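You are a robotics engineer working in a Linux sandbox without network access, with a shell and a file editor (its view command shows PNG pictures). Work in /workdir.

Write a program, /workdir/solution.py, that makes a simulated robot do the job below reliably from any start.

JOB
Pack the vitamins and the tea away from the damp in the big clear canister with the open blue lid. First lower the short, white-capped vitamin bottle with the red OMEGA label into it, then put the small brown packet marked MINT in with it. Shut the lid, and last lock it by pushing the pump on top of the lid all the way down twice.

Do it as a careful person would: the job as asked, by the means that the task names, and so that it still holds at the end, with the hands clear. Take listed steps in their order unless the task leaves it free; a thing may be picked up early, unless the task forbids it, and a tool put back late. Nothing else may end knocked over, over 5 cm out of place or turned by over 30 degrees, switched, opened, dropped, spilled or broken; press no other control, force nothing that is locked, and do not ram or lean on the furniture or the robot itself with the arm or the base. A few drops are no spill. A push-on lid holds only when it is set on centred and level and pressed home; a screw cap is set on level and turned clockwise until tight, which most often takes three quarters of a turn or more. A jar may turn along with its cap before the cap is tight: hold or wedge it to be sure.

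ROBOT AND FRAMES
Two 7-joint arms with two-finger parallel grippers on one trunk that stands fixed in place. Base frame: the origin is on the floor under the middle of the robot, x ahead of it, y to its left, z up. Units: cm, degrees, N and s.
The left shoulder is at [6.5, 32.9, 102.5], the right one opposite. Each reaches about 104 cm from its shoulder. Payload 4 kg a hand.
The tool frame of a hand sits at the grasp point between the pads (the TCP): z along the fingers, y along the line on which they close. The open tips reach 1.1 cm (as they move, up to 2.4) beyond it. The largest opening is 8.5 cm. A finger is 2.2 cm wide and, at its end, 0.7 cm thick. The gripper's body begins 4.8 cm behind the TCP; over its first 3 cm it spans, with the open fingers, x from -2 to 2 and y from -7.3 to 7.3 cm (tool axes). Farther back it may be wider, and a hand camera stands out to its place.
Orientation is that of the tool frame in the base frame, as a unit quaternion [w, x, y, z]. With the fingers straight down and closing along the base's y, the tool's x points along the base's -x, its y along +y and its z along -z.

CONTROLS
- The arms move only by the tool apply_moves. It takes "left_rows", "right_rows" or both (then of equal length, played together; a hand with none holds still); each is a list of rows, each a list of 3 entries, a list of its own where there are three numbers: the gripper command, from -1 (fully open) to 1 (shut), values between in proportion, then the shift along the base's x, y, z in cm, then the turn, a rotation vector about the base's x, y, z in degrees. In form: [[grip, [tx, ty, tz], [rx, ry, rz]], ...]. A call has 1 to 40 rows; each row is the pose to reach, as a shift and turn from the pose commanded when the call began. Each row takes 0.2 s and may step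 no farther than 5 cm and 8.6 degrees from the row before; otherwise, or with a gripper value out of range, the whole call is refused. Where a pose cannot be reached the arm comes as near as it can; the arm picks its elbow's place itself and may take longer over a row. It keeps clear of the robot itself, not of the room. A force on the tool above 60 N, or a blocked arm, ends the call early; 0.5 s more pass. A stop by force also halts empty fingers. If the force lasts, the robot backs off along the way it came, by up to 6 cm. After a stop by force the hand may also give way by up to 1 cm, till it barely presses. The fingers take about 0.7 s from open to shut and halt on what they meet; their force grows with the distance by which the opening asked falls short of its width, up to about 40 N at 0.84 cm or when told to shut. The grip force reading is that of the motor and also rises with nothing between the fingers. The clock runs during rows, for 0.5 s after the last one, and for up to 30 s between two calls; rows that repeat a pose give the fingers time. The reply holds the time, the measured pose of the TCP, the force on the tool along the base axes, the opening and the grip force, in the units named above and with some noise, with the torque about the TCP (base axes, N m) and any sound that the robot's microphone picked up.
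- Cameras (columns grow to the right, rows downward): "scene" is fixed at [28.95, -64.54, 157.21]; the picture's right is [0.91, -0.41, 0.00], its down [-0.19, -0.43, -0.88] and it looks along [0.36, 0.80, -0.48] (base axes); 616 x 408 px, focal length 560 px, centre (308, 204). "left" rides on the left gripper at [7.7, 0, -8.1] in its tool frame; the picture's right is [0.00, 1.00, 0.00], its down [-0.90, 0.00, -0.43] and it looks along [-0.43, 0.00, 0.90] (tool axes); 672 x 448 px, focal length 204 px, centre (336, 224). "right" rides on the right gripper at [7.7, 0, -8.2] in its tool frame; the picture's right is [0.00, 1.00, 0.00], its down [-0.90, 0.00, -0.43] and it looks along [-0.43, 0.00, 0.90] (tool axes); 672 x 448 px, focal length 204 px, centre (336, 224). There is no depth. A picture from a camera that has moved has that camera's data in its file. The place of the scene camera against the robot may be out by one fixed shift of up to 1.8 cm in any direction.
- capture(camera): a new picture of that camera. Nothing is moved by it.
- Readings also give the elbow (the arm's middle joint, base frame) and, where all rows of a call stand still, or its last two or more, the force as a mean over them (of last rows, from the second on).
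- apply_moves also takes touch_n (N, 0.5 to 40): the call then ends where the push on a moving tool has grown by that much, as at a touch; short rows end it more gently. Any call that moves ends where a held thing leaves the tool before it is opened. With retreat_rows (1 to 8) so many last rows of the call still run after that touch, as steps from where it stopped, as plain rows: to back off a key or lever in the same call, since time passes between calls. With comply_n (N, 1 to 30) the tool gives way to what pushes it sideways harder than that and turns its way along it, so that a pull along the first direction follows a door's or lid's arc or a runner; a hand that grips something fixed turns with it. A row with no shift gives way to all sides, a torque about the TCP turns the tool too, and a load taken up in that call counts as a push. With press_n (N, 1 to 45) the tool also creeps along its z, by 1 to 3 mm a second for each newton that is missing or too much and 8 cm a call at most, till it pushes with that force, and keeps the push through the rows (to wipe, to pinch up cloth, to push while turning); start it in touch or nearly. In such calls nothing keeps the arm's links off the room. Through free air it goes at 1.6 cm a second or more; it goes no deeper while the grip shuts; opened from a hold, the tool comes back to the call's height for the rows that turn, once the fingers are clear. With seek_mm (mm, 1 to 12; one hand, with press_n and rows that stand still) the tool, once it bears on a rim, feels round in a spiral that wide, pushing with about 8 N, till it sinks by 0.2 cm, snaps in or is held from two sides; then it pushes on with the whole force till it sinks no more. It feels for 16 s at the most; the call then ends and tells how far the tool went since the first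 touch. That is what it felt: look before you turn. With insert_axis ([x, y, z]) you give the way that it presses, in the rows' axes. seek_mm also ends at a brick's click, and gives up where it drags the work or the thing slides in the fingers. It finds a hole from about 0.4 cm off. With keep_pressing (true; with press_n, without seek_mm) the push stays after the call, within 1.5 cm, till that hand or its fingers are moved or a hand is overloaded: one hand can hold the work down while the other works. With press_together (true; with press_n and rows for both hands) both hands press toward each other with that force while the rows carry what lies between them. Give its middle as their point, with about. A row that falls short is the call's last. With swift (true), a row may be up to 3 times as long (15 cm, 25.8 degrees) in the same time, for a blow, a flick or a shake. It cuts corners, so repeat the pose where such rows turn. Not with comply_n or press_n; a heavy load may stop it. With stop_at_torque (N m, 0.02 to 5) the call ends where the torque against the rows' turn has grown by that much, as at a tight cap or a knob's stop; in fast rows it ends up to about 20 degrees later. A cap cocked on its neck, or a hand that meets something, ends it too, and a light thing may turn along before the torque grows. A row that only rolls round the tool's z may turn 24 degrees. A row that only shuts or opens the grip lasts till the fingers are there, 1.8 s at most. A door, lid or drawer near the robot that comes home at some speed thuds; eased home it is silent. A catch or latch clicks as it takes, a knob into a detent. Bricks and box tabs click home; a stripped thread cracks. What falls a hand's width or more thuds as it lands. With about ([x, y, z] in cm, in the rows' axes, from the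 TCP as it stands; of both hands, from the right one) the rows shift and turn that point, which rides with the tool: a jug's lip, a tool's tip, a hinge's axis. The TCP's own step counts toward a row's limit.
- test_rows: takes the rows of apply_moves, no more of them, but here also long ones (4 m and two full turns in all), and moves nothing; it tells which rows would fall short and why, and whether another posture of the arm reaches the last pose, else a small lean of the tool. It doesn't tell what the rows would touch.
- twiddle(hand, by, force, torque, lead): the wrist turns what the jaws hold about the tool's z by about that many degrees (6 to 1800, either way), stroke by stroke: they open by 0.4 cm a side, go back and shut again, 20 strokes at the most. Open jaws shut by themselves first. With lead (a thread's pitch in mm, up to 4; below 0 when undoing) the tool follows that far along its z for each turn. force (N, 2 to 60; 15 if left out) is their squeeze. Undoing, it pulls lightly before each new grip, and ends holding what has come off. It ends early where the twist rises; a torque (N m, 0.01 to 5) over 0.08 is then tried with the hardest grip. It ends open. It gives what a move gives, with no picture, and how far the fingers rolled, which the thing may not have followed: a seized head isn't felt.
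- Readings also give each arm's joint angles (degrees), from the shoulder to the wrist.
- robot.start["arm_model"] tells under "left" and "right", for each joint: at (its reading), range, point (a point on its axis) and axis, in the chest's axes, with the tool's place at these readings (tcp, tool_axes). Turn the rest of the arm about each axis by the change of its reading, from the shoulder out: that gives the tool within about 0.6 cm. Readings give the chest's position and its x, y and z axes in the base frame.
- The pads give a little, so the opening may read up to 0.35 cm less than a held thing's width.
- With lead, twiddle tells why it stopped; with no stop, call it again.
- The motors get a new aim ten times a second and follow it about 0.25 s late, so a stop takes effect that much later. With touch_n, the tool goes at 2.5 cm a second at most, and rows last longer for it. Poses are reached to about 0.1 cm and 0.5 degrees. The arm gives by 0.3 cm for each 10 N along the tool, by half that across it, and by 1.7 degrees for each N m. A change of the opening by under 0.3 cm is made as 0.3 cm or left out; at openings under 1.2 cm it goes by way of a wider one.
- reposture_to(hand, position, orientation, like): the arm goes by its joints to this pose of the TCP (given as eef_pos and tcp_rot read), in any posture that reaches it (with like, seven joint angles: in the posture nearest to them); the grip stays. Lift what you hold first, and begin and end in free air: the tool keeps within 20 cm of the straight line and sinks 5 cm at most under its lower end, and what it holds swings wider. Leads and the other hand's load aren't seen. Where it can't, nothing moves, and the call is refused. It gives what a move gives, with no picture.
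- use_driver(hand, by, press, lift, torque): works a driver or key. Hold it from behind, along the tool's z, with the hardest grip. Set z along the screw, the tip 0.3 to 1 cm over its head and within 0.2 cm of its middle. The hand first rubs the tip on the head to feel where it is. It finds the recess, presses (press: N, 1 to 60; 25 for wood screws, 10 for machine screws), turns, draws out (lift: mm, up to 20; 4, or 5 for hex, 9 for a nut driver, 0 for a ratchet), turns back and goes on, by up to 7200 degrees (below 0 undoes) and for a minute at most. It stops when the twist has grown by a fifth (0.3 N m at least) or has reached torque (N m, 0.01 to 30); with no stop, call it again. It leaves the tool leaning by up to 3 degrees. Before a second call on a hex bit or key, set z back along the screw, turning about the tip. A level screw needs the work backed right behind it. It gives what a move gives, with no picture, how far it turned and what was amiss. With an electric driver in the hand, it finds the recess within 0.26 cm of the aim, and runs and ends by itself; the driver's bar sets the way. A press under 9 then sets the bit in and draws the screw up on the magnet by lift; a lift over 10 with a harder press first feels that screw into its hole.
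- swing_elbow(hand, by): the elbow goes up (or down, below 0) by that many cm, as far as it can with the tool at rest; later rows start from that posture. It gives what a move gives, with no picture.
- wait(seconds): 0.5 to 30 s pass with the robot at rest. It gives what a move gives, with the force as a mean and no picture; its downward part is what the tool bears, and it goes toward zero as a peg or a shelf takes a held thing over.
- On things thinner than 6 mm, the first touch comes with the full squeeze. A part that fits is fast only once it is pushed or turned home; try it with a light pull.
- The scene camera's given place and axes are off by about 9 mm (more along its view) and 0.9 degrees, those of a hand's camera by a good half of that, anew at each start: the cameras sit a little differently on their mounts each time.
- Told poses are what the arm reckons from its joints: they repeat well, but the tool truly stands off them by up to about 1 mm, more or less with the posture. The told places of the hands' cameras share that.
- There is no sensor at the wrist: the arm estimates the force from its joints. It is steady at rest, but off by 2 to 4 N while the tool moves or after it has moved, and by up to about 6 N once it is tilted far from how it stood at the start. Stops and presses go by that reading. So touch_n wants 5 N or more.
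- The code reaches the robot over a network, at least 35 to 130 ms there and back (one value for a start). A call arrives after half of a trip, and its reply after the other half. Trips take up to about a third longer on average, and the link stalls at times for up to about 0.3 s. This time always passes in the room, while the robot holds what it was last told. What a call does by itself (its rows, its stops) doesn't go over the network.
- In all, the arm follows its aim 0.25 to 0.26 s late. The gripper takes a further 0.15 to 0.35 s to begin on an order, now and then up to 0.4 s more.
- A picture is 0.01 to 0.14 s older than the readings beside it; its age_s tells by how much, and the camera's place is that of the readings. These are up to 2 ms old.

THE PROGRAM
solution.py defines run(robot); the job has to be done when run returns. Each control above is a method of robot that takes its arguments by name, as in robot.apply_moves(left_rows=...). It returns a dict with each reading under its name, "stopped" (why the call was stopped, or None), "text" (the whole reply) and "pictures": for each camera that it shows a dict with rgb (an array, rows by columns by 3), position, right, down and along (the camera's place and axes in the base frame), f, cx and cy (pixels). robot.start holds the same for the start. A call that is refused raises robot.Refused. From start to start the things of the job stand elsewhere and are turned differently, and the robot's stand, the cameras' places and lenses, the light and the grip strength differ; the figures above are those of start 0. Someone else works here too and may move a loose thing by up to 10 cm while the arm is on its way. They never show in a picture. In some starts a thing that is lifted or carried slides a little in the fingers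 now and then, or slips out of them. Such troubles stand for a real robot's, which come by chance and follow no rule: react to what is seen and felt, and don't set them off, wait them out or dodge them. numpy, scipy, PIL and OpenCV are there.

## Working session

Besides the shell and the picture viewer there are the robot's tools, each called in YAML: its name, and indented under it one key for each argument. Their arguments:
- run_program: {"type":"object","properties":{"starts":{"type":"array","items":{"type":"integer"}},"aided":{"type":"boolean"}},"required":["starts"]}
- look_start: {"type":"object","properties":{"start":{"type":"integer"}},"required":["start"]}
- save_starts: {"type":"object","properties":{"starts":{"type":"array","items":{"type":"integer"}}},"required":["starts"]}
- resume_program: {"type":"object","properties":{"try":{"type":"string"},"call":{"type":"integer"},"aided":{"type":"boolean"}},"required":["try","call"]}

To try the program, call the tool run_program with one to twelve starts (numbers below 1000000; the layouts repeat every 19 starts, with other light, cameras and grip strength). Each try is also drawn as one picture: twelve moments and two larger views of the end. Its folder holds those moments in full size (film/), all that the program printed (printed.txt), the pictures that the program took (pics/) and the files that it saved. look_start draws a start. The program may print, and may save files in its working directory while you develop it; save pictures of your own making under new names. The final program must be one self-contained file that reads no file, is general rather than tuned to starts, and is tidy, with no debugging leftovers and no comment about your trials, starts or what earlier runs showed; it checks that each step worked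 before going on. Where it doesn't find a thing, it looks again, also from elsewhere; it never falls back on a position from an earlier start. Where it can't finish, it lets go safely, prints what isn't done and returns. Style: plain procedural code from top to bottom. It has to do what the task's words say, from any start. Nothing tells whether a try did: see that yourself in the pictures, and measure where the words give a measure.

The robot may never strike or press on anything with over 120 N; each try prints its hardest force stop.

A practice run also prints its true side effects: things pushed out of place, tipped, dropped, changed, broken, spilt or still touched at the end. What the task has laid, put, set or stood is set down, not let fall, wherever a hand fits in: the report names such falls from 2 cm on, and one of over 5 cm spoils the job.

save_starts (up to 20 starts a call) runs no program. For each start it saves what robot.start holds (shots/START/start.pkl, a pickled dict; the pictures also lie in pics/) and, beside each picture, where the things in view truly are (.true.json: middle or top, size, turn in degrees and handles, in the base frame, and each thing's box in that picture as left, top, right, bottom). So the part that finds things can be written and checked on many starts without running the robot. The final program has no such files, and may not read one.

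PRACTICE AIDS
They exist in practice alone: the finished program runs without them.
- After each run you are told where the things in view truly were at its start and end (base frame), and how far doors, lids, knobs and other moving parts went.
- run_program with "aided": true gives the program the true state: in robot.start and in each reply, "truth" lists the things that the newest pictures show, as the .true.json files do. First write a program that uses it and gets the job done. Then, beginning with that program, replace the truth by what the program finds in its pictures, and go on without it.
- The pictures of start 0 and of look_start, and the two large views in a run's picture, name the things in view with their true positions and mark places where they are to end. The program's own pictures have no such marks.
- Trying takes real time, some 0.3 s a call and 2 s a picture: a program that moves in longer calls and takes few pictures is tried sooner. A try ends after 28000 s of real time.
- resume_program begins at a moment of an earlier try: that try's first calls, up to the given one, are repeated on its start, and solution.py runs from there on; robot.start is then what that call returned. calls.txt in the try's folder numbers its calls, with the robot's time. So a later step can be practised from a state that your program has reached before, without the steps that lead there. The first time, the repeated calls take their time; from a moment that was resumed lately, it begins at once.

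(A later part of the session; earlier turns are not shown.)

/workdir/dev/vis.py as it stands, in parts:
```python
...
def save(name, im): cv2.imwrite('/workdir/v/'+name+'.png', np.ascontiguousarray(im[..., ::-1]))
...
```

View /workdir/runs/032_start137/film.png

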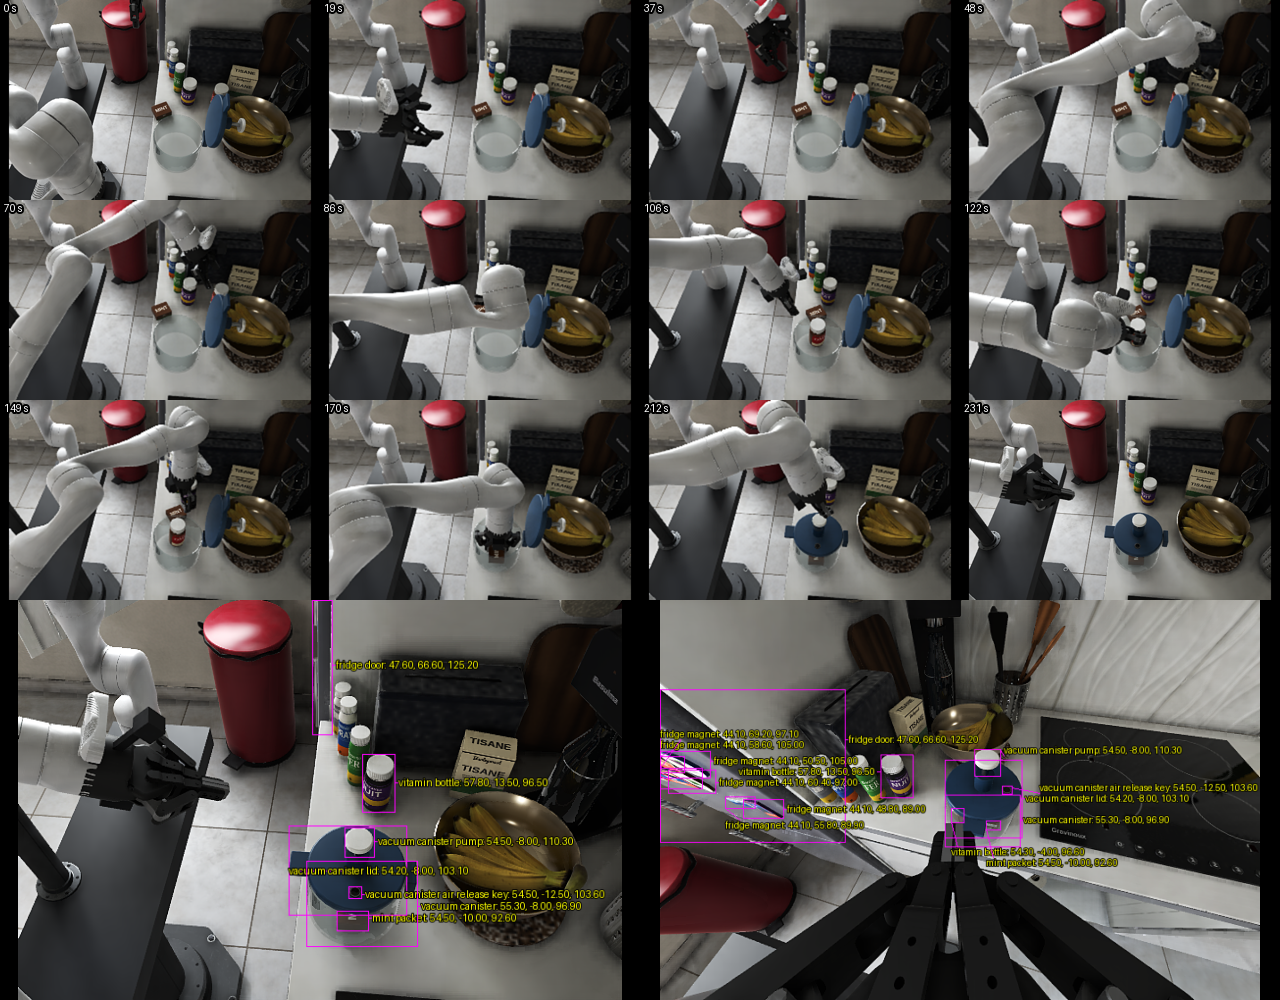

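View /workdir/runs/032_start141/film.png

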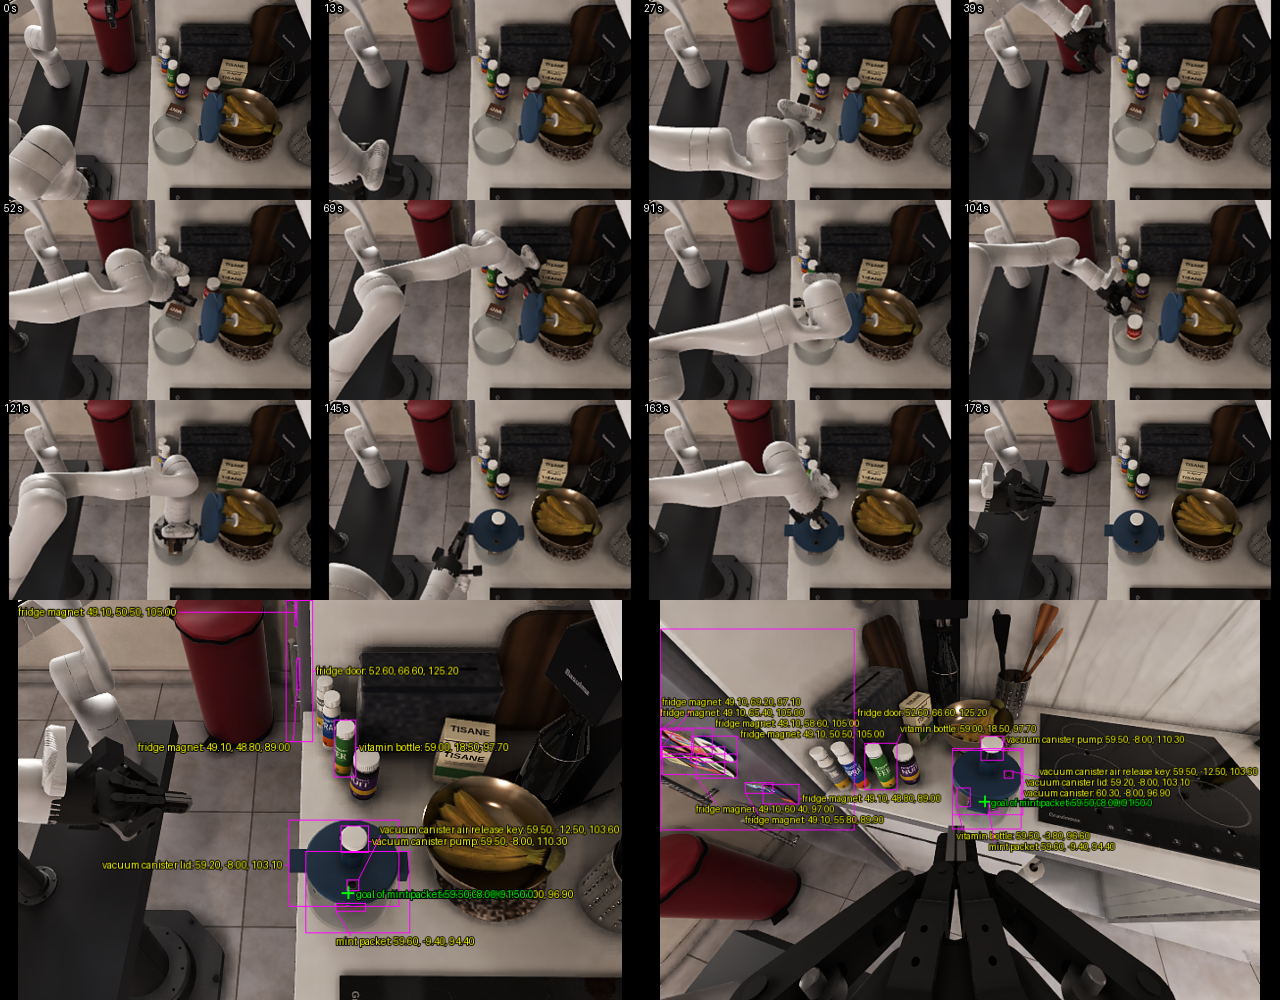

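```bash
cd /workdir; python3 - <<'E'
from PIL import Image
fs=['032_start141/pics/069','032_start141/pics/075','032_start141/pics/085','032_start137/pics/065']
ims=[Image.open(f'runs/{k}_right.png').convert('RGB') for k in fs]
w,h=ims[0].size
o=Image.new('RGB',(2*w,2*h))
for i,m in enumerate(ims): o.paste(m,((i%2)*w,(i//2)*h))
o.save('chk141.png')
E
```

```text
(no output)
```

View /workdir/chk141.png

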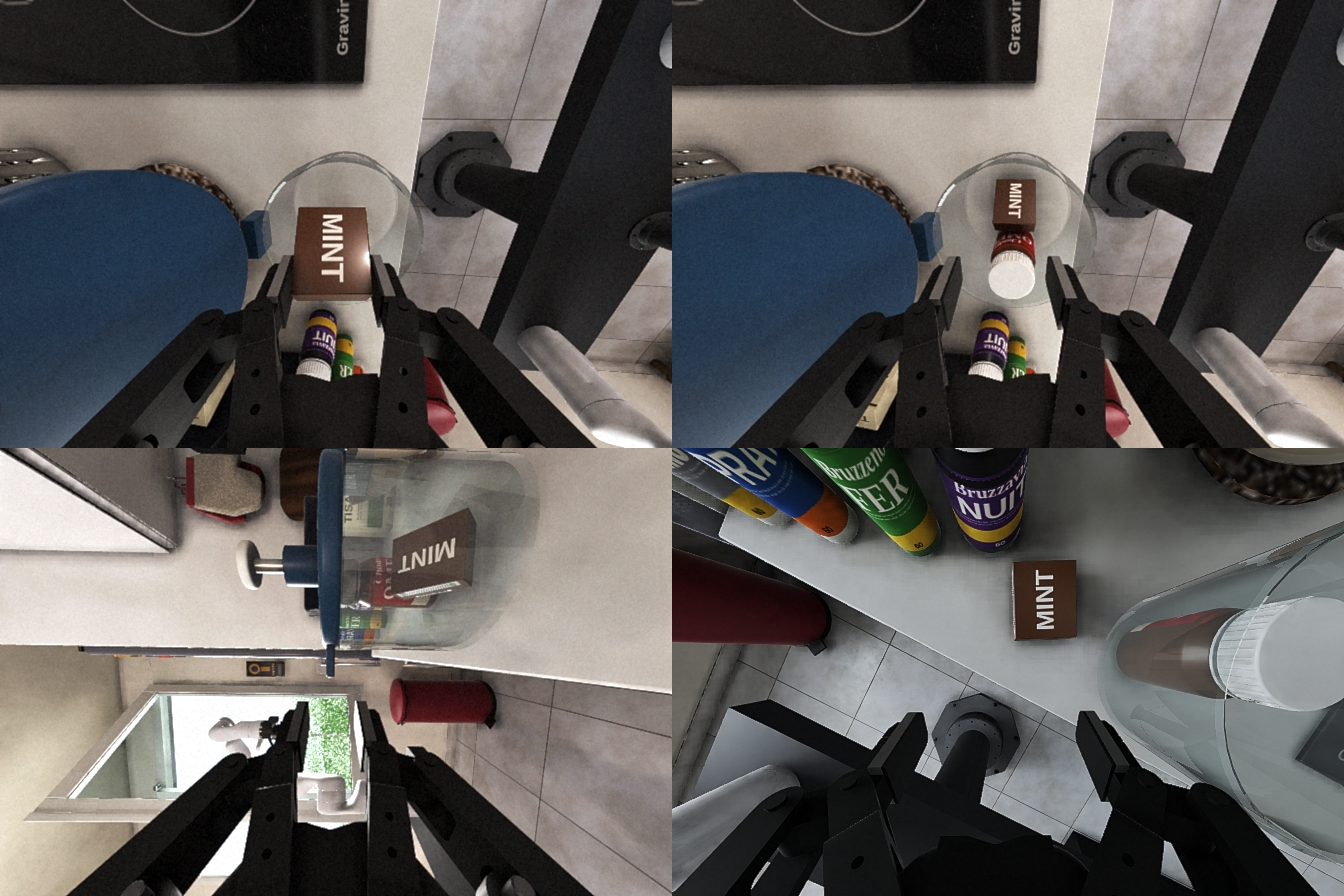

